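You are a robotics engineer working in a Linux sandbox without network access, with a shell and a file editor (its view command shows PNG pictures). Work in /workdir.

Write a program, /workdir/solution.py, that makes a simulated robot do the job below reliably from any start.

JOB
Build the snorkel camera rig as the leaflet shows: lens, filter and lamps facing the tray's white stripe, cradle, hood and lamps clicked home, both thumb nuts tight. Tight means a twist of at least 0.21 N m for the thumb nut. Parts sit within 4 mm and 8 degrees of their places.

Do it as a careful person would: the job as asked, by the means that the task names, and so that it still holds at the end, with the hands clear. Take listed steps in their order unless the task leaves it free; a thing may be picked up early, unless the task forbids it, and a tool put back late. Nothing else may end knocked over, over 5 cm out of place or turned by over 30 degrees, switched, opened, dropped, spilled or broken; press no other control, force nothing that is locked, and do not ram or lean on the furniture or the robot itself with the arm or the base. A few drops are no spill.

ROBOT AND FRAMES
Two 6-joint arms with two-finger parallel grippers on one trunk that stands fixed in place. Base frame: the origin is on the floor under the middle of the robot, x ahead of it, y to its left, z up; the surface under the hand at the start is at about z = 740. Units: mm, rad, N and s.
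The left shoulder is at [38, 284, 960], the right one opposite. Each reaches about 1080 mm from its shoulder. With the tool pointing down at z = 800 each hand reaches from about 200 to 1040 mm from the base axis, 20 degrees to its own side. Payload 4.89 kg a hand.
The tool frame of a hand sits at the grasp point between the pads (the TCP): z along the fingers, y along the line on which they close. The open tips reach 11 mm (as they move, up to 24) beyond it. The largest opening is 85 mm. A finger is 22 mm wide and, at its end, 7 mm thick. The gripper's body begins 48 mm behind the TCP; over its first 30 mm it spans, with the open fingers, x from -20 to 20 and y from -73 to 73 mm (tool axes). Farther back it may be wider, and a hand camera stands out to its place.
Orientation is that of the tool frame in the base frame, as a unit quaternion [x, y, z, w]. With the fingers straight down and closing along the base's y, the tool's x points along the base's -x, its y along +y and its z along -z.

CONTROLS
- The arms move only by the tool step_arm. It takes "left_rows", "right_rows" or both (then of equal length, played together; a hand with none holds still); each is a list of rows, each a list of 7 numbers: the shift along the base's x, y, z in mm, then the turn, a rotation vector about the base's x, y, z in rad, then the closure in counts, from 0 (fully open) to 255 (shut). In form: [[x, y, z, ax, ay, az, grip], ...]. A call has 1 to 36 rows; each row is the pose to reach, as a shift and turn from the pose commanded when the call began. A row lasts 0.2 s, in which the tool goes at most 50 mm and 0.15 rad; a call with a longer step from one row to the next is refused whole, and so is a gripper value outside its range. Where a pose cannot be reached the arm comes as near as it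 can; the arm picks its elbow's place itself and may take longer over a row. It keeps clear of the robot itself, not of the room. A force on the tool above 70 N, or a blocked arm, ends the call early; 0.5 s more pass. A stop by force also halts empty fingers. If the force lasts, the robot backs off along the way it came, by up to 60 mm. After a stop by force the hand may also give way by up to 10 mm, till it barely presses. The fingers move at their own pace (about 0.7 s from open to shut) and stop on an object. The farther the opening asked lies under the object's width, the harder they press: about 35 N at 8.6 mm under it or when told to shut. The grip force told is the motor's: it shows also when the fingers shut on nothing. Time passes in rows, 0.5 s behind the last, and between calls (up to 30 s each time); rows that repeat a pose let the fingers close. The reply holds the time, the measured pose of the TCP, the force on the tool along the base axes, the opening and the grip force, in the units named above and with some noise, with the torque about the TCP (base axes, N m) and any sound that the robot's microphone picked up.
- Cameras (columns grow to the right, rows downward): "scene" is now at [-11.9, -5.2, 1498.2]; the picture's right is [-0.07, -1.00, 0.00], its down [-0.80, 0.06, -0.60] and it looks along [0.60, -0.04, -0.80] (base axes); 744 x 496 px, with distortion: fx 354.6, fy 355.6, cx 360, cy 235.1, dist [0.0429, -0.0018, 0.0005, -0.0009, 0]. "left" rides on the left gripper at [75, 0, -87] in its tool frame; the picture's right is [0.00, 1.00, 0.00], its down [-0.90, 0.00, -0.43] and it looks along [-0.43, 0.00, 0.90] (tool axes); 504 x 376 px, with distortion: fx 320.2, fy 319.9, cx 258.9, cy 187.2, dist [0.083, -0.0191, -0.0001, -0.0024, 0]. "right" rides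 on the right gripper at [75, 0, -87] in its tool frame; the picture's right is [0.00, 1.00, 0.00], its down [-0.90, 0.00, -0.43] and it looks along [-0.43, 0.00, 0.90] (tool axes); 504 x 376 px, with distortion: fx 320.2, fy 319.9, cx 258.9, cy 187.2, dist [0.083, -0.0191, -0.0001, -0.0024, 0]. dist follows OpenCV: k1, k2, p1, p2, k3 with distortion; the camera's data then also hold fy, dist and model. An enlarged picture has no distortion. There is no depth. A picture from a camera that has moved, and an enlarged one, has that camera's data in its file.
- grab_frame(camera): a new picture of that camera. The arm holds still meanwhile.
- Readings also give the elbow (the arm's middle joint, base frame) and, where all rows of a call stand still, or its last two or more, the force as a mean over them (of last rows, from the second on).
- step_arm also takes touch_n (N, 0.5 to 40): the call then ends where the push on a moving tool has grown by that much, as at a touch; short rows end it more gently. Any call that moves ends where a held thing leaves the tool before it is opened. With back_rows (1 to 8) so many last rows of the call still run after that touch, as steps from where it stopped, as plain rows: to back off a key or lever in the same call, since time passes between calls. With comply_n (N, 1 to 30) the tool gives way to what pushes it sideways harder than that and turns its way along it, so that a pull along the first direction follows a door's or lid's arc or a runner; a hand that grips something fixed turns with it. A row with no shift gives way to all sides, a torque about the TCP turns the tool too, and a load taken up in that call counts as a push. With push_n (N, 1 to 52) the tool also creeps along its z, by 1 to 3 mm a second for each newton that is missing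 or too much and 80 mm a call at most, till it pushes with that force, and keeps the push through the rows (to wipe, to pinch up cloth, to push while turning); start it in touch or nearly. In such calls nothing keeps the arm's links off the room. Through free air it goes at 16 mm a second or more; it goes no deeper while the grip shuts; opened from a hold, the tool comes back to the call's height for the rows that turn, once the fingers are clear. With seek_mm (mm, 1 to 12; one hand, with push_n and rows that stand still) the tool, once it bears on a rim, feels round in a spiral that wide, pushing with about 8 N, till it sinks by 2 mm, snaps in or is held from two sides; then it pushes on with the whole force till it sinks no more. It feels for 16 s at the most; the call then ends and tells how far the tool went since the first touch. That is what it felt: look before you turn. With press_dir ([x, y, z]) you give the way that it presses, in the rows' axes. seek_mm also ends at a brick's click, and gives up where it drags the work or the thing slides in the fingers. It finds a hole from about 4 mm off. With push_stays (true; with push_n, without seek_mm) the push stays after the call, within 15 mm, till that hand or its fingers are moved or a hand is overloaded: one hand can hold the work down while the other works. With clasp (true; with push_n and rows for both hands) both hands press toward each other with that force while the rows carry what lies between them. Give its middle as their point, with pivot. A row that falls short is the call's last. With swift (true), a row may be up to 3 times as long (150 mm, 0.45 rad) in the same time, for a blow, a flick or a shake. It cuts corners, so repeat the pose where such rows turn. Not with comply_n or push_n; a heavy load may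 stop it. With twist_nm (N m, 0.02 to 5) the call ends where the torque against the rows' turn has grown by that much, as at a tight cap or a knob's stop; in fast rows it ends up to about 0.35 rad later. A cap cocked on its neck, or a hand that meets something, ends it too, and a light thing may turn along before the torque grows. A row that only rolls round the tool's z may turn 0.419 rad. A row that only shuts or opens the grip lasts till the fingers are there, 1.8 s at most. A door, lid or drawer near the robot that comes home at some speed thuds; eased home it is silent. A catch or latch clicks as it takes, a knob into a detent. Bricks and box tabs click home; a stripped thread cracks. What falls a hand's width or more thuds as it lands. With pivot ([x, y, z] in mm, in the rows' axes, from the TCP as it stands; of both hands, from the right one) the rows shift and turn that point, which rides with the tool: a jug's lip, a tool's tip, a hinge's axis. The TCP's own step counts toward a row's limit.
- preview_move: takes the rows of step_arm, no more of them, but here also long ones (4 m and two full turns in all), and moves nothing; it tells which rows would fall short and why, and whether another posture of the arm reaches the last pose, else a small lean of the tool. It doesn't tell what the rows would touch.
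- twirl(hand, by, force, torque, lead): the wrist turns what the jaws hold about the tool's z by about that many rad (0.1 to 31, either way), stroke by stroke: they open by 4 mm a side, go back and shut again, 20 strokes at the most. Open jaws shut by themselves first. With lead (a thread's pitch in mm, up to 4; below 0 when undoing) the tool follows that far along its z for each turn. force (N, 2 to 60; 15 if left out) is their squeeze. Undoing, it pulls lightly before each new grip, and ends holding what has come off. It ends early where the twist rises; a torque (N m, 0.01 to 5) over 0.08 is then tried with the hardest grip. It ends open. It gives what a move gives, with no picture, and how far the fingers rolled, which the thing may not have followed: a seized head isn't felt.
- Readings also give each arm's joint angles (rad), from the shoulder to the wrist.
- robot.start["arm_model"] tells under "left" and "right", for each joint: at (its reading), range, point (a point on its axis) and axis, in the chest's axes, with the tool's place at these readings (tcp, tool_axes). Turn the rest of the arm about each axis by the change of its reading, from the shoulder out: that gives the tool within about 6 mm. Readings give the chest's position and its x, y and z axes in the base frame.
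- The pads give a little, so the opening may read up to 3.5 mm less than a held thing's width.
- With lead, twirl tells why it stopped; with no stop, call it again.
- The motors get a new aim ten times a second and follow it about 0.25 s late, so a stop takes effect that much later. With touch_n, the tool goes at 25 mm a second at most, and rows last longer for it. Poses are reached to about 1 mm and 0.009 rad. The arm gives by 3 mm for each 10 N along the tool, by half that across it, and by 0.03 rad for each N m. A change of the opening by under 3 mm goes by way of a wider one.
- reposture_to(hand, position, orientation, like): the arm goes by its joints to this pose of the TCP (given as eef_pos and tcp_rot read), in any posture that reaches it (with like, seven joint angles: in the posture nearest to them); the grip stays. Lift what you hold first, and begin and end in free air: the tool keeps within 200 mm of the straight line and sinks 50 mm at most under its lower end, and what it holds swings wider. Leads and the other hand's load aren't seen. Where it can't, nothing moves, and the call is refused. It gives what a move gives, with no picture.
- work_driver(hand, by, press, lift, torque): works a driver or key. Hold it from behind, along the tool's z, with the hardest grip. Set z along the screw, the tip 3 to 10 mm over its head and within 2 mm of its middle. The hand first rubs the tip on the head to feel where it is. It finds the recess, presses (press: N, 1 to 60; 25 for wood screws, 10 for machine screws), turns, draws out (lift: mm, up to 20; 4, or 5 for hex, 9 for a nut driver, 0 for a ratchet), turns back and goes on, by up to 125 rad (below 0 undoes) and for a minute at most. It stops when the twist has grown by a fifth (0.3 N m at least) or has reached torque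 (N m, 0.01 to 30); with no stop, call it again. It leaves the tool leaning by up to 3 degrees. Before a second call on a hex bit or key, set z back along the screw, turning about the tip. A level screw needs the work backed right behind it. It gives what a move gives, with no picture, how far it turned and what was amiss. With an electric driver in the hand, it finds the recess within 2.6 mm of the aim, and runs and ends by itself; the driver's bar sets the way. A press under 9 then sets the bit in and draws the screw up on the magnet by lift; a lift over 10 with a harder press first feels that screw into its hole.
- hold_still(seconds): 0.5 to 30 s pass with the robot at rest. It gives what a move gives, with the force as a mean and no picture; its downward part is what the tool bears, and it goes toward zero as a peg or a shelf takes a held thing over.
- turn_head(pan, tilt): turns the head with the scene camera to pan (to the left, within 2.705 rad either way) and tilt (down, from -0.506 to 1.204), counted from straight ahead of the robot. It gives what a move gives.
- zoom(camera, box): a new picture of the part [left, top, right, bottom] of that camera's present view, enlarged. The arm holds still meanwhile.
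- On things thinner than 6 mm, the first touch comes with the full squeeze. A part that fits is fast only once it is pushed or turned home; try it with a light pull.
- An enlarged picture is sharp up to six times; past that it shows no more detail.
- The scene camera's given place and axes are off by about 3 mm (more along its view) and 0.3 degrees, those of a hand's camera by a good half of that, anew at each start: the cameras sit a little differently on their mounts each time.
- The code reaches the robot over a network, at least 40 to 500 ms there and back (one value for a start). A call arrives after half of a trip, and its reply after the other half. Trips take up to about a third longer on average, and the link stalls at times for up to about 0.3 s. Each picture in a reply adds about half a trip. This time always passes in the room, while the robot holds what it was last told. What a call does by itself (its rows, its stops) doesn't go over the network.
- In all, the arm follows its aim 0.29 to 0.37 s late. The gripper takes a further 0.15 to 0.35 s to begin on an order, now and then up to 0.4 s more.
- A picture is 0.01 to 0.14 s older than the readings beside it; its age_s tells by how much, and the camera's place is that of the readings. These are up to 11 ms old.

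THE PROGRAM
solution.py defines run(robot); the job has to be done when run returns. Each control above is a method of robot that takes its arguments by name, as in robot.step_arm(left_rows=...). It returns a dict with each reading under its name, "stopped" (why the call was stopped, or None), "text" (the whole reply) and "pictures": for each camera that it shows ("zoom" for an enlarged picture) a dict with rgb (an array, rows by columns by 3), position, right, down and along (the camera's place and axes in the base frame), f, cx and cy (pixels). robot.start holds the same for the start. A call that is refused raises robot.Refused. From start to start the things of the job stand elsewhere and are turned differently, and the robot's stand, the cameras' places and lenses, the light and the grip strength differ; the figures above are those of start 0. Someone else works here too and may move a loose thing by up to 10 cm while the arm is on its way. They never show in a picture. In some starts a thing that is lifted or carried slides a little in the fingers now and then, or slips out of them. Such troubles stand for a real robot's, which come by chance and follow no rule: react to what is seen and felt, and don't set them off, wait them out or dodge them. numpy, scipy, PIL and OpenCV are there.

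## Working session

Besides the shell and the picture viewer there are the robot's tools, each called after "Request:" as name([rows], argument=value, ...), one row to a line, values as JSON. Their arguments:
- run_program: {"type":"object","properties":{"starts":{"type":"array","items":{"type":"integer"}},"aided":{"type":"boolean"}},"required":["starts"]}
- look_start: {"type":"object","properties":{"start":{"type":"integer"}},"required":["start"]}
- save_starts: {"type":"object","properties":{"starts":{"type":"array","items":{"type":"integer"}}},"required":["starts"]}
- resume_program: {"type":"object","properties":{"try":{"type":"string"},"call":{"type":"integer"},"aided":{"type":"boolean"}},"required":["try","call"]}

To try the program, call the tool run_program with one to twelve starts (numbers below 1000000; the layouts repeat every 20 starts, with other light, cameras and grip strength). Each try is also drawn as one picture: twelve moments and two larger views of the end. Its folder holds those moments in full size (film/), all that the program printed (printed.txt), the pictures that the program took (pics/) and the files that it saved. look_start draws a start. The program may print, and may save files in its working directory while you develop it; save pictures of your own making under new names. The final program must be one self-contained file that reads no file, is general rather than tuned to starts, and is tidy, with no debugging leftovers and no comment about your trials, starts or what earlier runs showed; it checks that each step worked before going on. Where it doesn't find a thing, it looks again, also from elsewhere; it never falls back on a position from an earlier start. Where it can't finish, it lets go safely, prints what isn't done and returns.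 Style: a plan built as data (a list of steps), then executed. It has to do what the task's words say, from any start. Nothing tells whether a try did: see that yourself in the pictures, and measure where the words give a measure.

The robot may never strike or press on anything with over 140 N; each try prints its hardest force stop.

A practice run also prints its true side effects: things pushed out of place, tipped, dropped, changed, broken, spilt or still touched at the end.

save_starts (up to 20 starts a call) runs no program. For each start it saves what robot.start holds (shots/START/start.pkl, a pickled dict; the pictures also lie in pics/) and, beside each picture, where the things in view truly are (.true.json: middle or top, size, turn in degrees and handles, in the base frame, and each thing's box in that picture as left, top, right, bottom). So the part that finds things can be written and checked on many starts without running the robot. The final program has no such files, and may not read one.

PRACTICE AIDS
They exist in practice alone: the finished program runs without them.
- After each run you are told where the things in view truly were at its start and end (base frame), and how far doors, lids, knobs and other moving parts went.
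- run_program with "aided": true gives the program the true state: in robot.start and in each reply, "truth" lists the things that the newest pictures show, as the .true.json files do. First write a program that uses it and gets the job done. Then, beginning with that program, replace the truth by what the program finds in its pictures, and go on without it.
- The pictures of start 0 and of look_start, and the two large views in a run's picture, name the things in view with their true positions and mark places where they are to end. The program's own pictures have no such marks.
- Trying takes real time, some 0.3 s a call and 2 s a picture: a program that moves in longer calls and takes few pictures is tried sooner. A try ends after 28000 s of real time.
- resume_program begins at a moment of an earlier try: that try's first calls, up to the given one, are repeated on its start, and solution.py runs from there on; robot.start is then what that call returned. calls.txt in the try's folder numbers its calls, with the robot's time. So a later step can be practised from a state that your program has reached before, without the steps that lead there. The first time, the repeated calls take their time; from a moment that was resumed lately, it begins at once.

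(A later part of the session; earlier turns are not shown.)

```bash
cd /workdir && ls && wc -l src/*.py
```

```text
dev
pics
runs
shots
solution.py
src
start0
  226 src/10_geometry.py
   61 src/20_parts.py
   38 src/21_gripper.py
   32 src/22_arm.py
  193 src/30_fit.py
  130 src/31_paint.py
  172 src/40_world.py
   57 src/41_grasps.py
  149 src/50_hand.py
  233 src/60_sight.py
  297 src/70_work.py
   35 src/80_plan.py
 1623 total
```

```bash
cd /workdir && cat src/10_geometry.py src/20_parts.py src/21_gripper.py src/22_arm.py
```

```text
import itertools
from contextlib import suppress
from dataclasses import dataclass, replace
from functools import cached_property, lru_cache

import cv2
import numpy as np
from scipy.spatial import ConvexHull, cKDTree
from scipy.spatial.transform import Rotation


class Trouble(Exception):
    """Something did not go as it should."""


# ----------------------------------------------------------------------------
# Poses (4 x 4 matrices; mm and rad)
# ----------------------------------------------------------------------------

X, Y, Z = np.eye(3)


def pose(shift=(0, 0, 0), turn=(0, 0, 0)):
    T = np.eye(4)
    T[:3, :3] = cv2.Rodrigues(np.array(turn, float))[0]
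    T[:3, 3] = shift
    return T


def frame(origin, x, y, z):
    T = np.eye(4)
    T[:3] = np.column_stack([x, y, z, origin])
    return T


def grid(*axes):
    return np.stack(np.meshgrid(*axes, indexing="ij"), -1).reshape(-1, len(axes))


def planar(moves):
    """Poses for rows of (x, y, turn about z)."""
    poses = np.tile(np.eye(4), (len(moves), 1, 1))
    poses[:, :2, 3] = moves[:, :2]
    poses[:, 0, 0] = poses[:, 1, 1] = np.cos(moves[:, 2])
    poses[:, 1, 0] = np.sin(moves[:, 2])
    poses[:, 0, 1] = -poses[:, 1, 0]
    return poses


def inverse(T):
    return frame(-T[:3, :3].T @ T[:3, 3], *T[:3, :3])


def apply(T, points):
    return np.asarray(points, float) @ T[:3, :3].T + T[:3, 3]


def shifted(T, by):
    return pose(by) @ T


def turn_between(A, B):
    """Rotation vector, in base axes, that takes pose A to pose B."""
    return Rotation.from_matrix(B[:3, :3] @ A[:3, :3].T).as_rotvec()


def heading(T):
    return np.arctan2(T[1, 0], T[0, 0])


def wrap(angle):
    return (angle + np.pi) % (2 * np.pi) - np.pi


def lean(T):
    return np.arccos(np.clip(T[2, 2], -1, 1))


def norm(v, axis=-1):
    return np.linalg.norm(v, axis=axis)


def unit(v):
    return v / (norm(v)[..., None] + 1e-12)


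# ----------------------------------------------------------------------------
# Shapes: unions of convex solids, less their hollows
# ----------------------------------------------------------------------------

class Solid:
    """A convex solid with a paint, and sample points along its edges."""

    def __init__(self, corners, paint, hollow=False, spacing=1.5):
        hull = ConvexHull(corners)
        self.corners, self.paint, self.hollow = corners, paint, hollow
        self.facets, self.normals = hull.simplices, hull.equations[:, :3]
        self.planes = np.unique(hull.equations.round(5) + 0.0, axis=0)
        i, k = np.nonzero(hull.neighbors > np.arange(len(hull.simplices))[:, None])
        sides = np.stack([self.normals[i], self.normals[hull.neighbors[i, k]]], 1)
        ends = np.stack([hull.simplices[i, (k + 1) % 3], hull.simplices[i, (k + 2) % 3]], 1)
        bent = (sides[:, 0] * sides[:, 1]).sum(1) < 0.9999
        sides, ends = sides[bent], ends[bent]
        along = corners[ends[:, 1]] - corners[ends[:, 0]]
        count = np.maximum(1, (norm(along) / spacing).round()).astype(int)
        edge = np.repeat(np.arange(len(ends)), count)
        self.ends = ends[edge]
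        self.share = np.concatenate([(np.arange(n) + 0.5) / n for n in count])[:, None]
        self.points = corners[self.ends[:, 0]] + self.share * along[edge]
        self.tangents, self.lengths = unit(along)[edge], (norm(along) / count)[edge]
        self.sides = -sides[edge] if hollow else sides[edge]
        self.crease = (self.sides[:, 0] * self.sides[:, 1]).sum(1) < 0.8

    def moved(self, T):
        return Solid(apply(T, self.corners), self.paint, self.hollow)

    def span(self, starts, eye, grow):
        """Where the lines from the starts (0) to the eye (1) enter and leave the solid."""
        height = starts @ self.planes[:, :3].T + self.planes[:, 3] - grow
        rise = (eye - starts) @ self.planes[:, :3].T + 1e-9
        at = -height / rise
        return np.where(rise < 0, at, 0).max(1).clip(0), np.where(rise > 0, at, 1).min(1).clip(None, 1)

    def scatter(self, count):
        """Evenly spread points on the surface, with their normals and the area that each stands for."""
        a, b, c = self.corners[self.facets].transpose(1, 0, 2)
        areas = np.cumsum(norm(np.cross(b - a, c - a)) / 2)
        k = np.arange(count) + 0.5
        facet = np.searchsorted(areas, k / count * areas[-1])
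        out, across = np.sqrt(k * 0.7548777 % 1)[:, None], (k * 0.5698403 % 1)[:, None]
        points = a[facet] + out * ((b - a)[facet] + across * (c - b)[facet])
        return points, self.normals[facet] * (-1 if self.hollow else 1), np.full(count, areas[-1] / count)

    def distance(self, points):
        return (points @ self.planes[:, :3].T + self.planes[:, 3]).max(-1)


def block(paint, x, y, z, radius=0.0, bevel=(0, 0), soft=False, axis=2, **more):
    """A box over the ranges x, y, z, its edges along the axis rounded, its two ends bevelled or soft."""
    ranges = np.roll([x, y, z], 2 - axis, 0).astype(float)
    middle, half = ranges.mean(1), np.ptp(ranges, axis=1) / 2
    steps = 1 if radius == 0 else 4 if radius < 3.5 else 7 if radius < 12 else 10
    corners = []
    for sign, size in zip((-1, 1), bevel):
        for slope in np.linspace(0, np.pi / 2, 1 if size == 0 else 4 if soft else 2):
            inset, level = size * (1 - np.cos(slope)), sign * (half[2] - size * (1 - np.sin(slope)))
            r = max(radius - inset, 0)
            for quarter, towards in enumerate([(1, 1), (-1, 1), (-1, -1), (1, -1)]):
                for a in (quarter + np.linspace(0, 1, steps)) * np.pi / 2:
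                    rim = (half[:2] - inset - r) * towards + r * np.array([np.cos(a), np.sin(a)])
                    corners.append([*rim, level])
    return Solid(np.roll(middle + corners, axis - 2, 1), paint, **more)


def disc(paint, radius, span, at=(0, 0), axis=2, **more):
    """A cylinder along the axis; `at` is its place in the two other coordinates."""
    ranges = [(c - radius, c + radius) for c in at]
    ranges.insert(axis, span)
    return block(paint, *ranges, radius=radius, axis=axis, **more)


def both(half, middle=0.0):
    return middle - half, middle + half


DIRECTIONS = unit(np.array([d for d in itertools.product(range(-2, 3), repeat=3) if np.abs(d).max() == 2], float))


class Shape:
    def __init__(self, *solids):
        self.solids = solids
        self.filled = [s for s in solids if not s.hollow]
        self.hollows = [s for s in solids if s.hollow]
        self.corners = np.vstack([s.corners for s in self.filled])
        self.low, self.high = self.corners.min(0), self.corners.max(0)
        self.middle = (self.low + self.high) / 2
        self.radius = norm(self.corners - self.middle).max()
        for name in ("points", "tangents", "lengths", "sides", "crease"):
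            setattr(self, name, np.concatenate([getattr(s, name) for s in solids]))

    def hides(self, points, eye, slack=0.15):
        """Which points the shape hides from the eye (all in the shape's frame)."""
        hidden = np.zeros(len(points), bool)
        gaps = [s.span(points, eye, slack) for s in self.hollows]
        for solid in self.filled:
            enter, leave = solid.span(points, eye, -slack)
            through = enter < leave
            for gap_enter, gap_leave in gaps:
                through &= ~((gap_enter <= enter) & (leave <= gap_leave))
            hidden |= through
        return hidden

    def outline(self, eye):
        """Indices of the edge samples that show from the eye, as creases or as contours."""
        facing = np.einsum("nkd,nd->nk", self.sides, eye - self.points) > 0
        drawn = np.flatnonzero(np.where(self.crease, facing.any(1), facing[:, 0] != facing[:, 1]))
        return drawn[~self.hides(self.points[drawn], eye)]

    @cached_property
    def skin(self):
        """Points on the surface in mixed order, their paints, and the area that each shows towards DIRECTIONS."""
        counts = np.array([np.clip(12 * np.sqrt(s.scatter(1)[2][0]), 200, 1500) for s in self.solids])
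        counts = (counts * min(1, 6000 / counts.sum())).astype(int)
        points, normals, areas = map(np.concatenate, zip(*[s.scatter(n) for s, n in zip(self.solids, counts)]))
        paints = np.repeat([s.paint for s in self.solids], counts)
        real = self.holds(points - 0.05 * normals) & ~self.holds(points + 0.05 * normals)
        order = np.random.default_rng(0).permutation(np.flatnonzero(real))
        points, paints = points[order], paints[order]
        shown = np.maximum(DIRECTIONS @ normals[order].T, 0) * areas[order]
        for direction, area in zip(DIRECTIONS, shown):
            area[area > 0] *= ~self.hides(points[area > 0], self.middle + 2000 * direction)
        return points, paints, shown.astype(np.float32)

    @cached_property
    def cloud(self):
        """Points some 4 mm apart on the surface."""
        points = np.vstack([self.points, self.skin[0]])
        return points[np.unique((points / 4).round(), axis=0, return_index=True)[1]]

    def holds(self, points):
        return (self.distance(points) < 0) & np.all([s.distance(points) > 0 for s in self.hollows], 0)

    def distance(self, points):
        return np.min([s.distance(points) for s in self.filled], 0)


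# ----------------------------------------------------------------------------
# The things. Each has its origin under its middle, z up and its front at -y.
# ----------------------------------------------------------------------------

POST_X, POST_TOP, DECK = 118.0, 164.0, 14.0
RAIL_X = -6.45


def ring(paint, radius, height, bevel, bore):
    return Shape(disc(paint, radius, (0, height), bevel=(bevel, bevel)), disc(paint, bore, (0, height), hollow=True))


SHAPES = {
    "leaflet": Shape(
        Solid(np.array([(x, y + back, z) for x in both(210) for y, z in ((-98, 6), (50.5, 263)) for back in (0, 4)]), "paper"),
        Solid(np.array([(x, y, z) for x in both(150) for y, z in ((-92, 0), (100, 0), (40, 220))]), "dark")),
    "tray": Shape(
        block("blue", both(144.2), both(40.95), (2, DECK + 0.2), 14.9),
        block("white", both(125), (-40.8, -33.1), (DECK - 1, DECK + 0.3)),
        block("dark", both(21.6), both(10.55), (DECK, 18.8)),
        *[disc("steel", 3.93, (DECK, POST_TOP), (x, 0), bevel=(0, 1)) for x in both(POST_X)]),
    "cradle": Shape(
        block("dark", both(45.8), both(24.1), (0, 10), 1),
        block("white", both(30), (-24.5, -23), (2, 8.5)),
        block("dark", both(40.8), both(19.8), (10, 24), 4.2),
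        block("dark", (-37.15, 24.15), both(16.65), (10.2, 24), hollow=True),
        block("dark", (27.2, 37.4), both(16.65), (10.2, 24), hollow=True)),
    "camera": Shape(
        block("dark", both(29.4), both(15.3), (0, 13.9), 1.5, (1.5, 1.5), soft=True),
        block("white", both(29.2), (-10.4, 15.4), (2, 41.8), 3.1, (0, 3.1), soft=True),
        block("dark", both(25), (15, 15.6), (3, 37)),
        disc("dark", 11.9, (-14.5, -10.4), (0, 28), axis=1),
        disc("red", 5, (41, 42.8), (-16.05, 2.55))),
    "insert": Shape(block("mint", both(4), both(15.6), (0, 40.2), 2, (2, 2), soft=True)),
    "hood": Shape(
        block("glass", both(44.5), both(23.6), (0, 47), 3.4),
        block("glass", both(44.7), both(23.8), (47, 48.7)),
        block("dark", both(23.2, RAIL_X), (-31, -23.8), (2, 42)),
        block("dark", both(20.65, RAIL_X), (-29, -23.7), (5, 42), hollow=True),
        block("dark", both(16.2, RAIL_X), (-31, -23.6), (5, 42), hollow=True),
        block("dark", (8.25, 35.7), both(6.8), (48.7, 61.8), 1, (0, 1), soft=True)),
    "filter": Shape(block("red", both(19.5), both(1.5), (0, 58))),
    "stand": Shape(block("wood", both(35.9), both(39.9), (0, 17.9), 4)),
    "weight": ring("brass", 21, 12, 1, 4.7),
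    "grip": ring("dark", 14.5, 72, 2.1, 4.6),
    "bar": Shape(
        block("blue", both(138), both(14), (0, 10)),
        *[disc("blue", 5.1, (0, 10), (x, 0), hollow=True) for x in both(POST_X)]),
    "float": ring("orange", 26, 28, 3.8, 4.75),
    "nut": ring("steel", 15, 14, 1, 4.5),
    "lamp": Shape(
        disc("dark", 10.5, (0, 13.5)),
        block("yellow", both(17.8), both(21), (13.5, 43), 5.5, (5.5, 5.5), soft=True),
        disc("dark", 13, (-24.8, -21), (0, 28.3), axis=1),
        disc("white", 10.8, (-25, -24), (0, 28.3), axis=1),
        disc("dark", 4.9, (42, 43.9), (0, 10))),
}
SLOTS = {"filter": pose((0, -24.1, 6)), "insert": pose((0, 15.8, 6))}    # in the stand
# The turns about z that leave a part as it was.
ALL_ROUND = np.radians(np.arange(0, 360, 15))
SAME = {"weight": ALL_ROUND, "grip": ALL_ROUND, "float": ALL_ROUND, "nut": ALL_ROUND, "bar": (0, np.pi)}
# ----------------------------------------------------------------------------
# The robot: a hand in its tool frame, and an arm
# ----------------------------------------------------------------------------

LENS_MOUNT = frame((75, 0, -87.5), Y, unit(np.array([-0.9028, 0, -0.43])), unit(np.array([-0.43, 0, 0.9028])))
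LENS_BOX = Solid(apply(LENS_MOUNT, grid(both(19), both(18), (-32, -0.5))), "hand")
BODY = [LENS_BOX, block("hand", (-56, -28), both(19), (-130, -79)), disc("hand", 41, (-205, -100))]


def fingertip(opening):
    """How far the tips reach beyond the TCP at this opening."""
    return np.sqrt(57.15 ** 2 - (opening / 2 - 5.2) ** 2) - 32.6


def pad(opening, side):
    """The end of one finger, exactly: rubber on a plate, its tip's corners rounded."""
    tip = fingertip(opening)
    rim = [(s * (6.1 + 4.9 * np.cos(a)), tip - 4.9 + 4.9 * np.sin(a)) for s in (-1, 1) for a in np.linspace(0, np.pi / 2, 5)]
    rim += [(x, tip - 37.6) for x in both(11)]
    return Shape(*[Solid(np.array([(x, side * (opening / 2 + y), z) for x, z in rim for y in layer]), "hand")
                   for layer in ((0, 1.55), (1.55, 6.67))])


@lru_cache(None)
def jaws(opening):
    inner, tip = opening / 2, fingertip(opening)
    link = [(inner + 2, tip - 38), (inner + 30, tip - 45), (72, 0.37 * (85 - opening) - 98), (8, -95)]
    solids = [block("hand", both(20), both(40), (-100, -48))]
    for s in (-1, 1):
        solids += [block("hand", both(11), sorted((s * inner, s * (inner + 7.5))), (tip - 38, tip)),
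                   block("hand", both(9), sorted((s * (inner + 7), s * (inner + 14))), (tip - 42, tip - 7)),
                   Solid(np.array([(x, s * y, z) for x in both(19.5) for y, z in link]), "hand")]
    return Shape(*solids)


@lru_cache(None)
def hand_shape(opening):
    return Shape(*jaws(opening).solids, *BODY)
SIDES = {"left": 1, "right": -1}
UPPER_ARM, FOREARM, WRIST_ROLL = 425.0, 392.0, 3.05


def tool_pose(place, yaw, tilt=0.0):
    """Fingers down, the camera behind them; a tilt under zero takes the camera low and the tips ahead."""
    return pose(place, yaw * Z) @ np.diag([-1.0, 1, -1, 1]) @ pose(turn=tilt * Y)


class Posture:
    """How an arm stands for a pose of its tool."""

    def __init__(self, side, T):
        sign, along = SIDES[side], T[:3, 2]
        base, wrist = np.array([60, 420 * sign, 960]), T[:3, 3] - 242 * along
        out = wrist - base
        self.swing = np.arctan2(out[1], out[0]) + sign * np.arcsin(min(134 / norm(out[:2]), 1))
        ahead, across, _ = pose(turn=self.swing * Z)[:3, :3].T
        link = unit(np.cross(along, across))
        knuckle = wrist - 100 * link
        forward, up = (knuckle - base) @ ahead, knuckle[2] - base[2]
        span = np.hypot(forward, up)
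        stoop = np.arctan2(forward, up) - np.arccos(min((UPPER_ARM ** 2 + span ** 2 - FOREARM ** 2) / (2 * UPPER_ARM * span), 1))
        upper, inward = UPPER_ARM * (np.sin(stoop) * ahead + np.cos(stoop) * Z), -sign * across
        elbow, outer = base + 7 * inward + upper, knuckle - 127 * inward
        self.roll = np.arctan2(-T[:3, 0] @ np.cross(link, along), -T[:3, 0] @ link)
        self.spare = min(UPPER_ARM + FOREARM - span - 4, forward - 190, knuckle[0] - 190, sign * knuckle[1] + 330,
                         150 * (WRIST_ROLL - 0.06 - abs(self.roll)))
        self.shoulder = [(base - 170 * Z, base + 30 * Z, 80), (base, base + 138 * inward, 80),
                         (base + 138 * inward, base + 138 * inward + upper, 75)]
        self.limbs = [(elbow, outer, 55), (outer - 20 * inward, knuckle, 50), (knuckle - 25 * link, wrist, 50),
                      (wrist - 25 * along, wrist + 50 * along, 48)]
```

```bash
cd /workdir && cat src/30_fit.py src/31_paint.py
```

```text
# ----------------------------------------------------------------------------
# Fitting shapes to the edges in pictures
# ----------------------------------------------------------------------------

def sample(image, uv):
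    uv = uv.astype(np.float32)
    flat = uv.reshape(-1, 2)
    rows = np.resize(flat, (-(-len(flat) // 1024), 1024, 2))
    values = cv2.remap(image, rows, None, cv2.INTER_LINEAR)
    return values.reshape(rows.size // 2, -1)[:len(flat)].reshape(*uv.shape[:-1], -1)


class View:
    """An enlarged picture (these have no distortion) with its camera's pose."""

    def __init__(self, picture, mount=np.eye(4)):
        axes = np.column_stack([picture["right"], picture["down"], picture["along"]])
        self.told = frame(picture["position"], *Rotation.from_matrix(axes).as_matrix().T)
        self.camera = self.told @ mount
        self.rgb = np.asarray(picture["rgb"], np.float32)
        self.f, self.centre = picture["f"], np.array([picture["cx"], picture["cy"]]) - 0.5
        self.size = np.array(self.rgb.shape[1::-1])
        self.fixtures, self.blockers = [], []   # the robot and the things that may hide a shape, as (shape, pose)
        self._slopes = {}

    def pixels(self, local):
        return self.f * local[..., :2] / np.maximum(local[..., 2:], 1) + self.centre

    def project(self, points):
        return self.pixels(apply(inverse(self.camera), points))

    def reach(self, point):
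        return norm(point - self.camera[:3, 3])

    def inside(self, uv, margin=0):
        return ((uv >= margin) & (uv <= self.size - 1 - margin)).all(-1)

    def at_height(self, uv, z):
        flat = (np.asarray(uv, float) - self.centre) / self.f
        rays = np.concatenate([flat, np.ones_like(flat[..., :1])], -1) @ self.camera[:3, :3].T
        return self.camera[:3, 3] + rays * (z - self.camera[2, 3]) / np.minimum(rays[..., 2:], -1e-3)

    def silhouette(self, shape, T):
        mask = np.zeros(self.size[::-1], np.uint8)
        for solid in shape.filled:
            cv2.fillConvexPoly(mask, cv2.convexHull(self.project(apply(T, solid.corners)).clip(-2e4, 2e4).round().astype(np.int32)), 1)
        return cv2.dilate(mask, np.ones((3, 3))) > 0

    def shadow(self, capsules):
        mask = np.zeros(self.size[::-1], np.uint8)
        for a, b, radius in capsules:
            points = apply(inverse(self.camera), np.vstack([a + radius * DIRECTIONS, b + radius * DIRECTIONS]))
            if (points[:, 2] > 20).any():
                cv2.fillConvexPoly(mask, cv2.convexHull(self.pixels(points[points[:, 2] > 20]).round().astype(np.int32)), 1)
        return mask > 0

    def blocked(self, points):
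        """Which of these points (base frame) lie behind a known thing."""
        hidden = np.zeros(len(points), bool)
        eye = self.camera[:3, 3]
        rays = unit(points - eye)
        for shape, T in self.fixtures + self.blockers:
            near = norm(np.cross(rays, apply(T, shape.middle) - eye)) < shape.radius
            if near.any():
                hidden[near] |= shape.hides(apply(inverse(T), points[near]), apply(inverse(T), eye), 0.0)
        return hidden

    def edge_strength(self, uv, normals, blur):
        """How sharply the colour changes across (and not along) a line at these pixels: as such, and for its brightness."""
        if blur not in self._slopes:
            smooth = cv2.GaussianBlur(self.rgb, (0, 0), blur)
            self._slopes[blur] = [smooth] + [cv2.Sobel(smooth, -1, *order) * blur / 8 for order in ((1, 0), (0, 1))]
        colour, du, dv = (sample(image, uv) for image in self._slopes[blur])
        nu, nv = normals[..., :1], normals[..., 1:]
        across, along = du * nu + dv * nv, du * nv - dv * nu
        return norm(across), np.maximum(norm(across / (colour + 25)) - norm(along / (colour + 25)), 0)

    def edges(self, shape, T, margin=4):
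        """The shape's edge samples that this picture should show."""
        index = shape.outline(apply(inverse(T), self.camera[:3, 3]))
        points = apply(T, shape.points[index])
        return index[self.inside(self.project(points), margin) & ~self.blocked(points)]

    def edge_lines(self, shape, seen_as, index):
        """Pixels, their normals and their lengths in mm, of edge samples of a shape posed in the camera's frame."""
        local = apply(seen_as, shape.points[index])
        uv = self.pixels(local)
        along = self.pixels(local + 0.1 * shape.tangents[index] @ seen_as[:3, :3].T) - uv
        scale = local[:, 2] / self.f
        return uv, unit(along[:, ::-1] * (1, -1)), shape.lengths[index] * norm(along) * scale / 0.1, scale


class Match:
    """The picture's edges near those of a shape: for each sample, the peaks across its line."""

    def __init__(self, view, shape, seen_as, reach):
        self.view, self.shape = view, shape
        self.index = view.edges(shape, view.camera @ seen_as)
        self.uv, self.normals, self.weight, self.scale = view.edge_lines(shape, seen_as, self.index)
        self.peaks = self.strength = np.zeros((0, 1))
        if len(self.index):
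            span = int(np.clip(reach / np.median(self.scale), 2, 40)) + 1
            steps = np.arange(-span, span + 1.0)
            slope, contrast = view.edge_strength(self.uv[:, None] + steps[:, None] * self.normals[:, None], self.normals[:, None], 1.0)
            before, at, after, contrast = slope[:, :-2], slope[:, 1:-1], slope[:, 2:], contrast[:, 1:-1]
            is_peak = (at > before) & (at >= after)
            between = (before - after) / np.minimum(2 * (before - 2 * at + after), -1e-6)
            self.peaks = (steps[1:-1] + between * is_peak) * self.scale[:, None]
            self.strength = is_peak * contrast ** 2 / (contrast ** 2 + 0.04 ** 2)

    def offsets(self, seen_as):
        uv = self.view.pixels(apply(seen_as, self.shape.points[self.index]))
        return ((uv - self.uv) * self.normals).sum(1) * self.scale

    def pull(self, offsets, spread):
        """For each sample: how far off its edge lies (mm), and how sure that is (0 to 1)."""
        gaps = self.peaks - offsets[:, None]
        odds = self.strength * np.exp(-0.5 * (gaps / np.maximum(spread, 0.6 * self.scale[:, None])) ** 2)
        total = odds.sum(1)
        return (odds * gaps).sum(1) / (total + 1e-9), total / (total + 0.15)


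def fit(sightings, sigma, spreads=(1.6, 0.9, 0.5, 0.3), start=None):
    """Finds the parameters x (prior: zero, with these sigmas) that best lay shapes on the pictures' edges.

    sightings(x) lists (view, shape, pose in the camera's frame). Returns x and the share of the edges found.
    """
    sigma = np.asarray(sigma, float)
    x = np.zeros(len(sigma)) if start is None else np.array(start, float)
    found = 0.0
    for spread in spreads:
        matches = [Match(*seen, 2.5 * spread + 0.5) for seen in sightings(x)]
        weight = np.concatenate([m.weight for m in matches])
        if weight.sum() < 10:
            return x, 0.0

        def offsets(x):
            return [m.offsets(seen[2]) for m, seen in zip(matches, sightings(x))]

        here = np.concatenate(offsets(x))
        slopes = np.array([(np.concatenate(offsets(x + 1e-4 * d)) - here) / 1e-4 for d in np.eye(len(x))]).T
        for _ in range(5):
            gap, sure = np.concatenate([m.pull(o, spread) for m, o in zip(matches, offsets(x))], 1)
            weighted = slopes.T * weight * sure / (0.5 + spread) ** 2
            x = x + np.linalg.solve(weighted @ slopes + np.diag(sigma ** -2), weighted @ gap - x / sigma ** 2)
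        found = weight @ sure / weight.sum()
    return x, found


def settle(view, shape, T, sigma, spreads, about=None):
    """Lays a shape on its edges; sigma is how far it may shift and turn, in its own frame or the given one."""
    about = T if about is None else about
    free = np.flatnonzero(sigma)

    def moved(x):
        return about @ pose(*(x @ np.eye(6)[free]).reshape(2, 3)) @ inverse(about) @ T

    x, found = fit(lambda x: [(view, shape, inverse(view.camera) @ moved(x))], np.array(sigma)[free], spreads)
    return moved(x), found


def trace(view, shape, T, reach, turn):
    """The pose within a reach and a turn of T, on the same level, whose outline lies on the clearest edges."""
    index = view.edges(shape, T, -np.inf)
    index = index[::len(index) // 100 + 1]
    normals = view.edge_lines(shape, inverse(view.camera) @ T, index)[1]
    shifts = np.arange(-reach, reach + 1, 5.0)
    scores, poses = [], []
    for angle in np.arange(-turn, turn, 5 / shape.radius):
        tried = T @ planar(grid(shifts, shifts, [angle]))
        uv = view.project(shape.points[index] @ tried[0, :3, :3].T + tried[:, None, :3, 3])
        strength = view.edge_strength(uv, normals, 2.0)[1] ** 2
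        score = np.where(view.inside(uv, 4), strength / (strength + 0.02 ** 2), 0.5).mean(1)
        scores.append(score.max())
        poses.append(tried[score.argmax()])
    return poses[np.argmax(scores)]


def stitch(pictures):
    """One picture out of several enlarged ones of a camera that stood still."""
    f = pictures[0]["f"]
    spans = np.array([(np.array([(0, 0), p["rgb"].shape[1::-1]]) - (p["cx"], p["cy"])) * f / p["f"] for p in pictures])
    low, high = spans[:, 0].min(0), spans[:, 1].max(0)
    size = tuple((high - low).astype(int))
    total, weight = 0.0, 1e-9
    for picture, span in zip(pictures, spans):
        scale = f / picture["f"]
        warp = np.column_stack([np.eye(2) * scale, span[0] - low + (scale - 1) / 2])
        inset = np.minimum.outer(*[np.minimum(np.arange(n), np.arange(n)[::-1]) for n in picture["rgb"].shape[:2]])
        share = cv2.warpAffine(inset.clip(0.01, 30).astype(np.float32) ** 2, warp, size)[..., None]
        total = total + share * cv2.warpAffine(picture["rgb"], warp, size, borderMode=cv2.BORDER_REPLICATE)
        weight = weight + share
    return dict(pictures[0], rgb=total / weight, cx=-low[0], cy=-low[1])
# ----------------------------------------------------------------------------
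# Finding shapes by their colours
# ----------------------------------------------------------------------------

# How each paint looks, against the table's colour: means and spreads of (brightness, redness, blueness).
PAINTS = {
    "table": [((0, 0, 0), (0.1, 0.018, 0.022)), ((-0.25, 0.01, -0.01), (0.3, 0.03, 0.04))],
    "blue": [((-0.75, -0.65, 0.6), (0.35, 0.15, 0.13)), ((0, -0.45, 0.35), (0.4, 0.2, 0.2))],
    "brass": [((-0.7, 0.19, -0.72), (0.35, 0.06, 0.2)), ((0.1, 0.1, -0.5), (0.3, 0.07, 0.25))],
    "yellow": [((-0.35, 0.09, -1.05), (0.2, 0.05, 0.2)), ((-0.7, 0.13, -0.8), (0.4, 0.07, 0.3))],
    "orange": [((-0.6, 0.72, -0.85), (0.25, 0.12, 0.2)), ((-1.1, 0.72, -0.55), (0.4, 0.18, 0.25))],
    "red": [((-1.2, 1.2, -0.1), (0.4, 0.45, 0.15)), ((-0.7, 0.65, 0), (0.4, 0.2, 0.13))],
    "dark": [((-1.8, -0.02, 0.06), (0.4, 0.08, 0.1)), ((-0.95, -0.1, 0.17), (0.3, 0.05, 0.08))],
    "glass": [((-0.38, -0.13, 0.08), (0.17, 0.04, 0.04)), ((-0.5, -0.18, 0.1), (0.3, 0.07, 0.06))],
    "mint": [((-0.05, -0.25, -0.1), (0.2, 0.07, 0.06)), ((-0.5, -0.22, -0.18), (0.35, 0.1, 0.1))],
    "steel": [((-0.1, -0.03, 0.09), (0.3, 0.035, 0.035)), ((-0.55, 0.02, 0.02), (0.25, 0.035, 0.05))],
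    "white": [((0.25, -0.08, 0.13), (0.17, 0.035, 0.045)), ((-0.4, -0.03, 0.06), (0.3, 0.04, 0.05))],
    "wood": [((-0.3, 0.16, -0.19), (0.2, 0.035, 0.05)), ((-0.9, 0.2, -0.27), (0.35, 0.05, 0.07))],
}


def largest_patch(mask):
    count, labels, stats, _ = cv2.connectedComponentsWithStats(mask)
    if count < 2:
        raise Trouble("the picture shows nothing that is known")
    return np.argwhere(labels == 1 + stats[1:, cv2.CC_STAT_AREA].argmax())[:, ::-1].astype(np.int32)


class Colours:
    """For each pixel of a view, the evidence for each paint."""

    def __init__(self, view, table_colour):
        self.view = view
        shade = np.log(cv2.GaussianBlur(view.rgb, (0, 0), 0.8) + 12) - table_colour.astype(np.float32)
        look = np.dstack([shade.mean(2), shade[..., 0] - shade[..., 1], shade[..., 2] - shade[..., 1]])
        odds = {paint: sum((1 + (((look - np.float32(mean)) / np.float32(spread)) ** 2).sum(2) / 8) ** -5.5
                           / np.float32(np.prod(spread)) for mean, spread in looks) for paint, looks in PAINTS.items()}
        other = odds["table"] + 0.05 * sum(odds.values()) + 0.3
        self.bare = odds["table"] > 0.5 * sum(odds.values()) + 30
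        self.evidence = {paint: np.log((odds[paint] + 0.1) / other).clip(-2, 2) for paint in PAINTS}
        lines = cv2.morphologyEx(look[..., 0], cv2.MORPH_BLACKHAT, np.ones((9, 9))) > 0.12
        self.printed = cv2.erode(cv2.morphologyEx(lines.astype(np.uint8), cv2.MORPH_CLOSE, np.ones((41, 41))), np.ones((31, 31)))
        self.evidence["paper"] = 4.0 * cv2.dilate(self.printed, np.ones((41, 41))) - 2
        self.open = np.ones(self.bare.shape, np.uint8)

    def rim_of_table(self):
        """The pixels at the corners of the table's outline."""
        return cv2.convexHull(largest_patch(cv2.erode(self.bare * self.open, np.ones((5, 5)))))[:, 0]

    def foot_of_print(self, level):
        """Where the largest printed area, under its middle, meets the table."""
        u, v = largest_patch(self.printed * self.open).T
        lowest = [v[u == column].max() for column in np.unique(u)]
        return self.view.at_height((np.median(u[v > np.median(v)]), np.median(lowest) + 15), level)

    def cover(self, shape, T):
        """Leaves out the pixels that a known thing explains."""
        self.open[self.view.silhouette(shape, T)] = 0

    def score(self, shape, poses, count=None):
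        """For each pose, the evidence summed over the shape's visible skin, and how large that skin looks."""
        points, paints, shown = shape.skin
        seen_as = (inverse(self.view.camera) @ poses).astype(np.float32)
        towards = -np.einsum("nij,ni->nj", seen_as[:, :3, :3], seen_as[:, :3, 3]) - shape.middle
        areas = shown[(towards @ DIRECTIONS.T).argmax(1), :count] * len(points) / len(points[:count])
        local = points[:count].astype(np.float32) @ seen_as[:, :3, :3].transpose(0, 2, 1) + seen_as[:, None, :3, 3]
        uv = self.view.pixels(local).round()
        u, v = uv.clip(0, self.view.size - 1).astype(int).transpose(2, 0, 1)
        areas = areas * self.view.inside(uv) * self.open[v, u] * (1000 / local[..., 2]) ** 2
        total = 0
        for paint in set(paints[:count]):
            k = np.flatnonzero(paints[:count] == paint)
            total = total + (areas[:, k] * self.evidence[paint][v[:, k], u[:, k]]).sum(1)
        return total, areas.sum(1)

    def guesses(self, shape, T, reach, turn, plane=None):
        """Likely poses within a reach and a turn of T, which is moved in its own xy-plane or in the given one."""
        plane = T if plane is None else plane
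        step = np.array([1, 1, 0]) * np.clip(reach / 4, 2, 14) + (0, 0, min(turn / 3, 16 / shape.radius, 0.3) + 1e-9)
        shifts = np.arange(-round(reach / step[0]), round(reach / step[0]) + 1)
        turns = np.arange(-round(turn / step[2]), round(turn / step[2]) + 1)
        moves = grid(shifts, shifts, turns) * step
        near = grid((0, -1, 1), (0, -1, 1), (0, -1, 1) if turn else (0,)) * step

        def rate(moves, count):
            return self.score(shape, plane @ planar(moves) @ inverse(plane) @ T, count)[0]

        scores, found = rate(moves, 200), []
        while len(found) < (6 if turn > 1 else 2) and scores.max() > 0:
            move = moves[scores.argmax()]
            scores[(norm(moves[:, :2] - move[:2]) < 2.5 * step[0]) & (abs(wrap(moves[:, 2] - move[2])) < 0.8)] = 0
            for scale, count in ((0.5, 600), (0.25, 1200), (0.1, None)):
                for _ in range(8):
                    best = rate(move + scale * near, count).argmax()
                    move = move + scale * near[best]
                    if best == 0:
                        break
            found.append(plane @ planar(move[None])[0] @ inverse(plane) @ T)
        return found

    def spots(self, shape, height, count):
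        """Places on a level plane where the shape's paints gather."""
        _, paints, shown = shape.skin
        share = {paint: shown[:, paints == paint].sum() / shown.sum() for paint in set(paints)}
        heat = sum(s * self.evidence[paint].clip(0) for paint, s in share.items()) * self.open
        distance = self.view.reach(self.view.at_height(self.view.size / 2, height))
        size = 0.4 * shape.radius * self.view.f / distance
        shrink = max(1, int(size / 3))
        heat = cv2.GaussianBlur(cv2.blur(heat, (shrink, shrink))[::shrink, ::shrink], (0, 0), size / shrink)
        v, u = np.nonzero((heat == cv2.dilate(heat, np.ones((7, 7)))) & (heat > 0.3 * heat.max() + 1e-3))
        return self.view.at_height(np.column_stack([u, v])[np.argsort(-heat[v, u])[:count]] * shrink, height)

    def judge(self, shape, guesses, sigma=(4, 4, 0, 0, 0, 0.1), about=None):
        """Settles the better guesses on the picture's edges; gives those that will do as (merit, pose)."""
        if not guesses:
            return []
        scores = self.score(shape, np.array(guesses))[0]
        spreads = np.array([3, 2, 1.2, 0.7]) * max(self.view.reach(guesses[0][:3, 3]) / self.view.f, 0.6)
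        good = []
        for k in np.argsort(-scores)[:4]:
            if scores[k] >= scores.max() - 0.3 * abs(scores.max()):
                T, share = settle(self.view, shape, guesses[k], sigma, spreads, about)
                (score,), (area,) = self.score(shape, T[None])
                if share > 0.42 and score / (area + 1e-9) + 3 * share > 2:
                    good.append(((score + area) * share, T))
        return good


def best(judged):
    return max(judged, key=lambda entry: entry[0])[1] if judged else None
```

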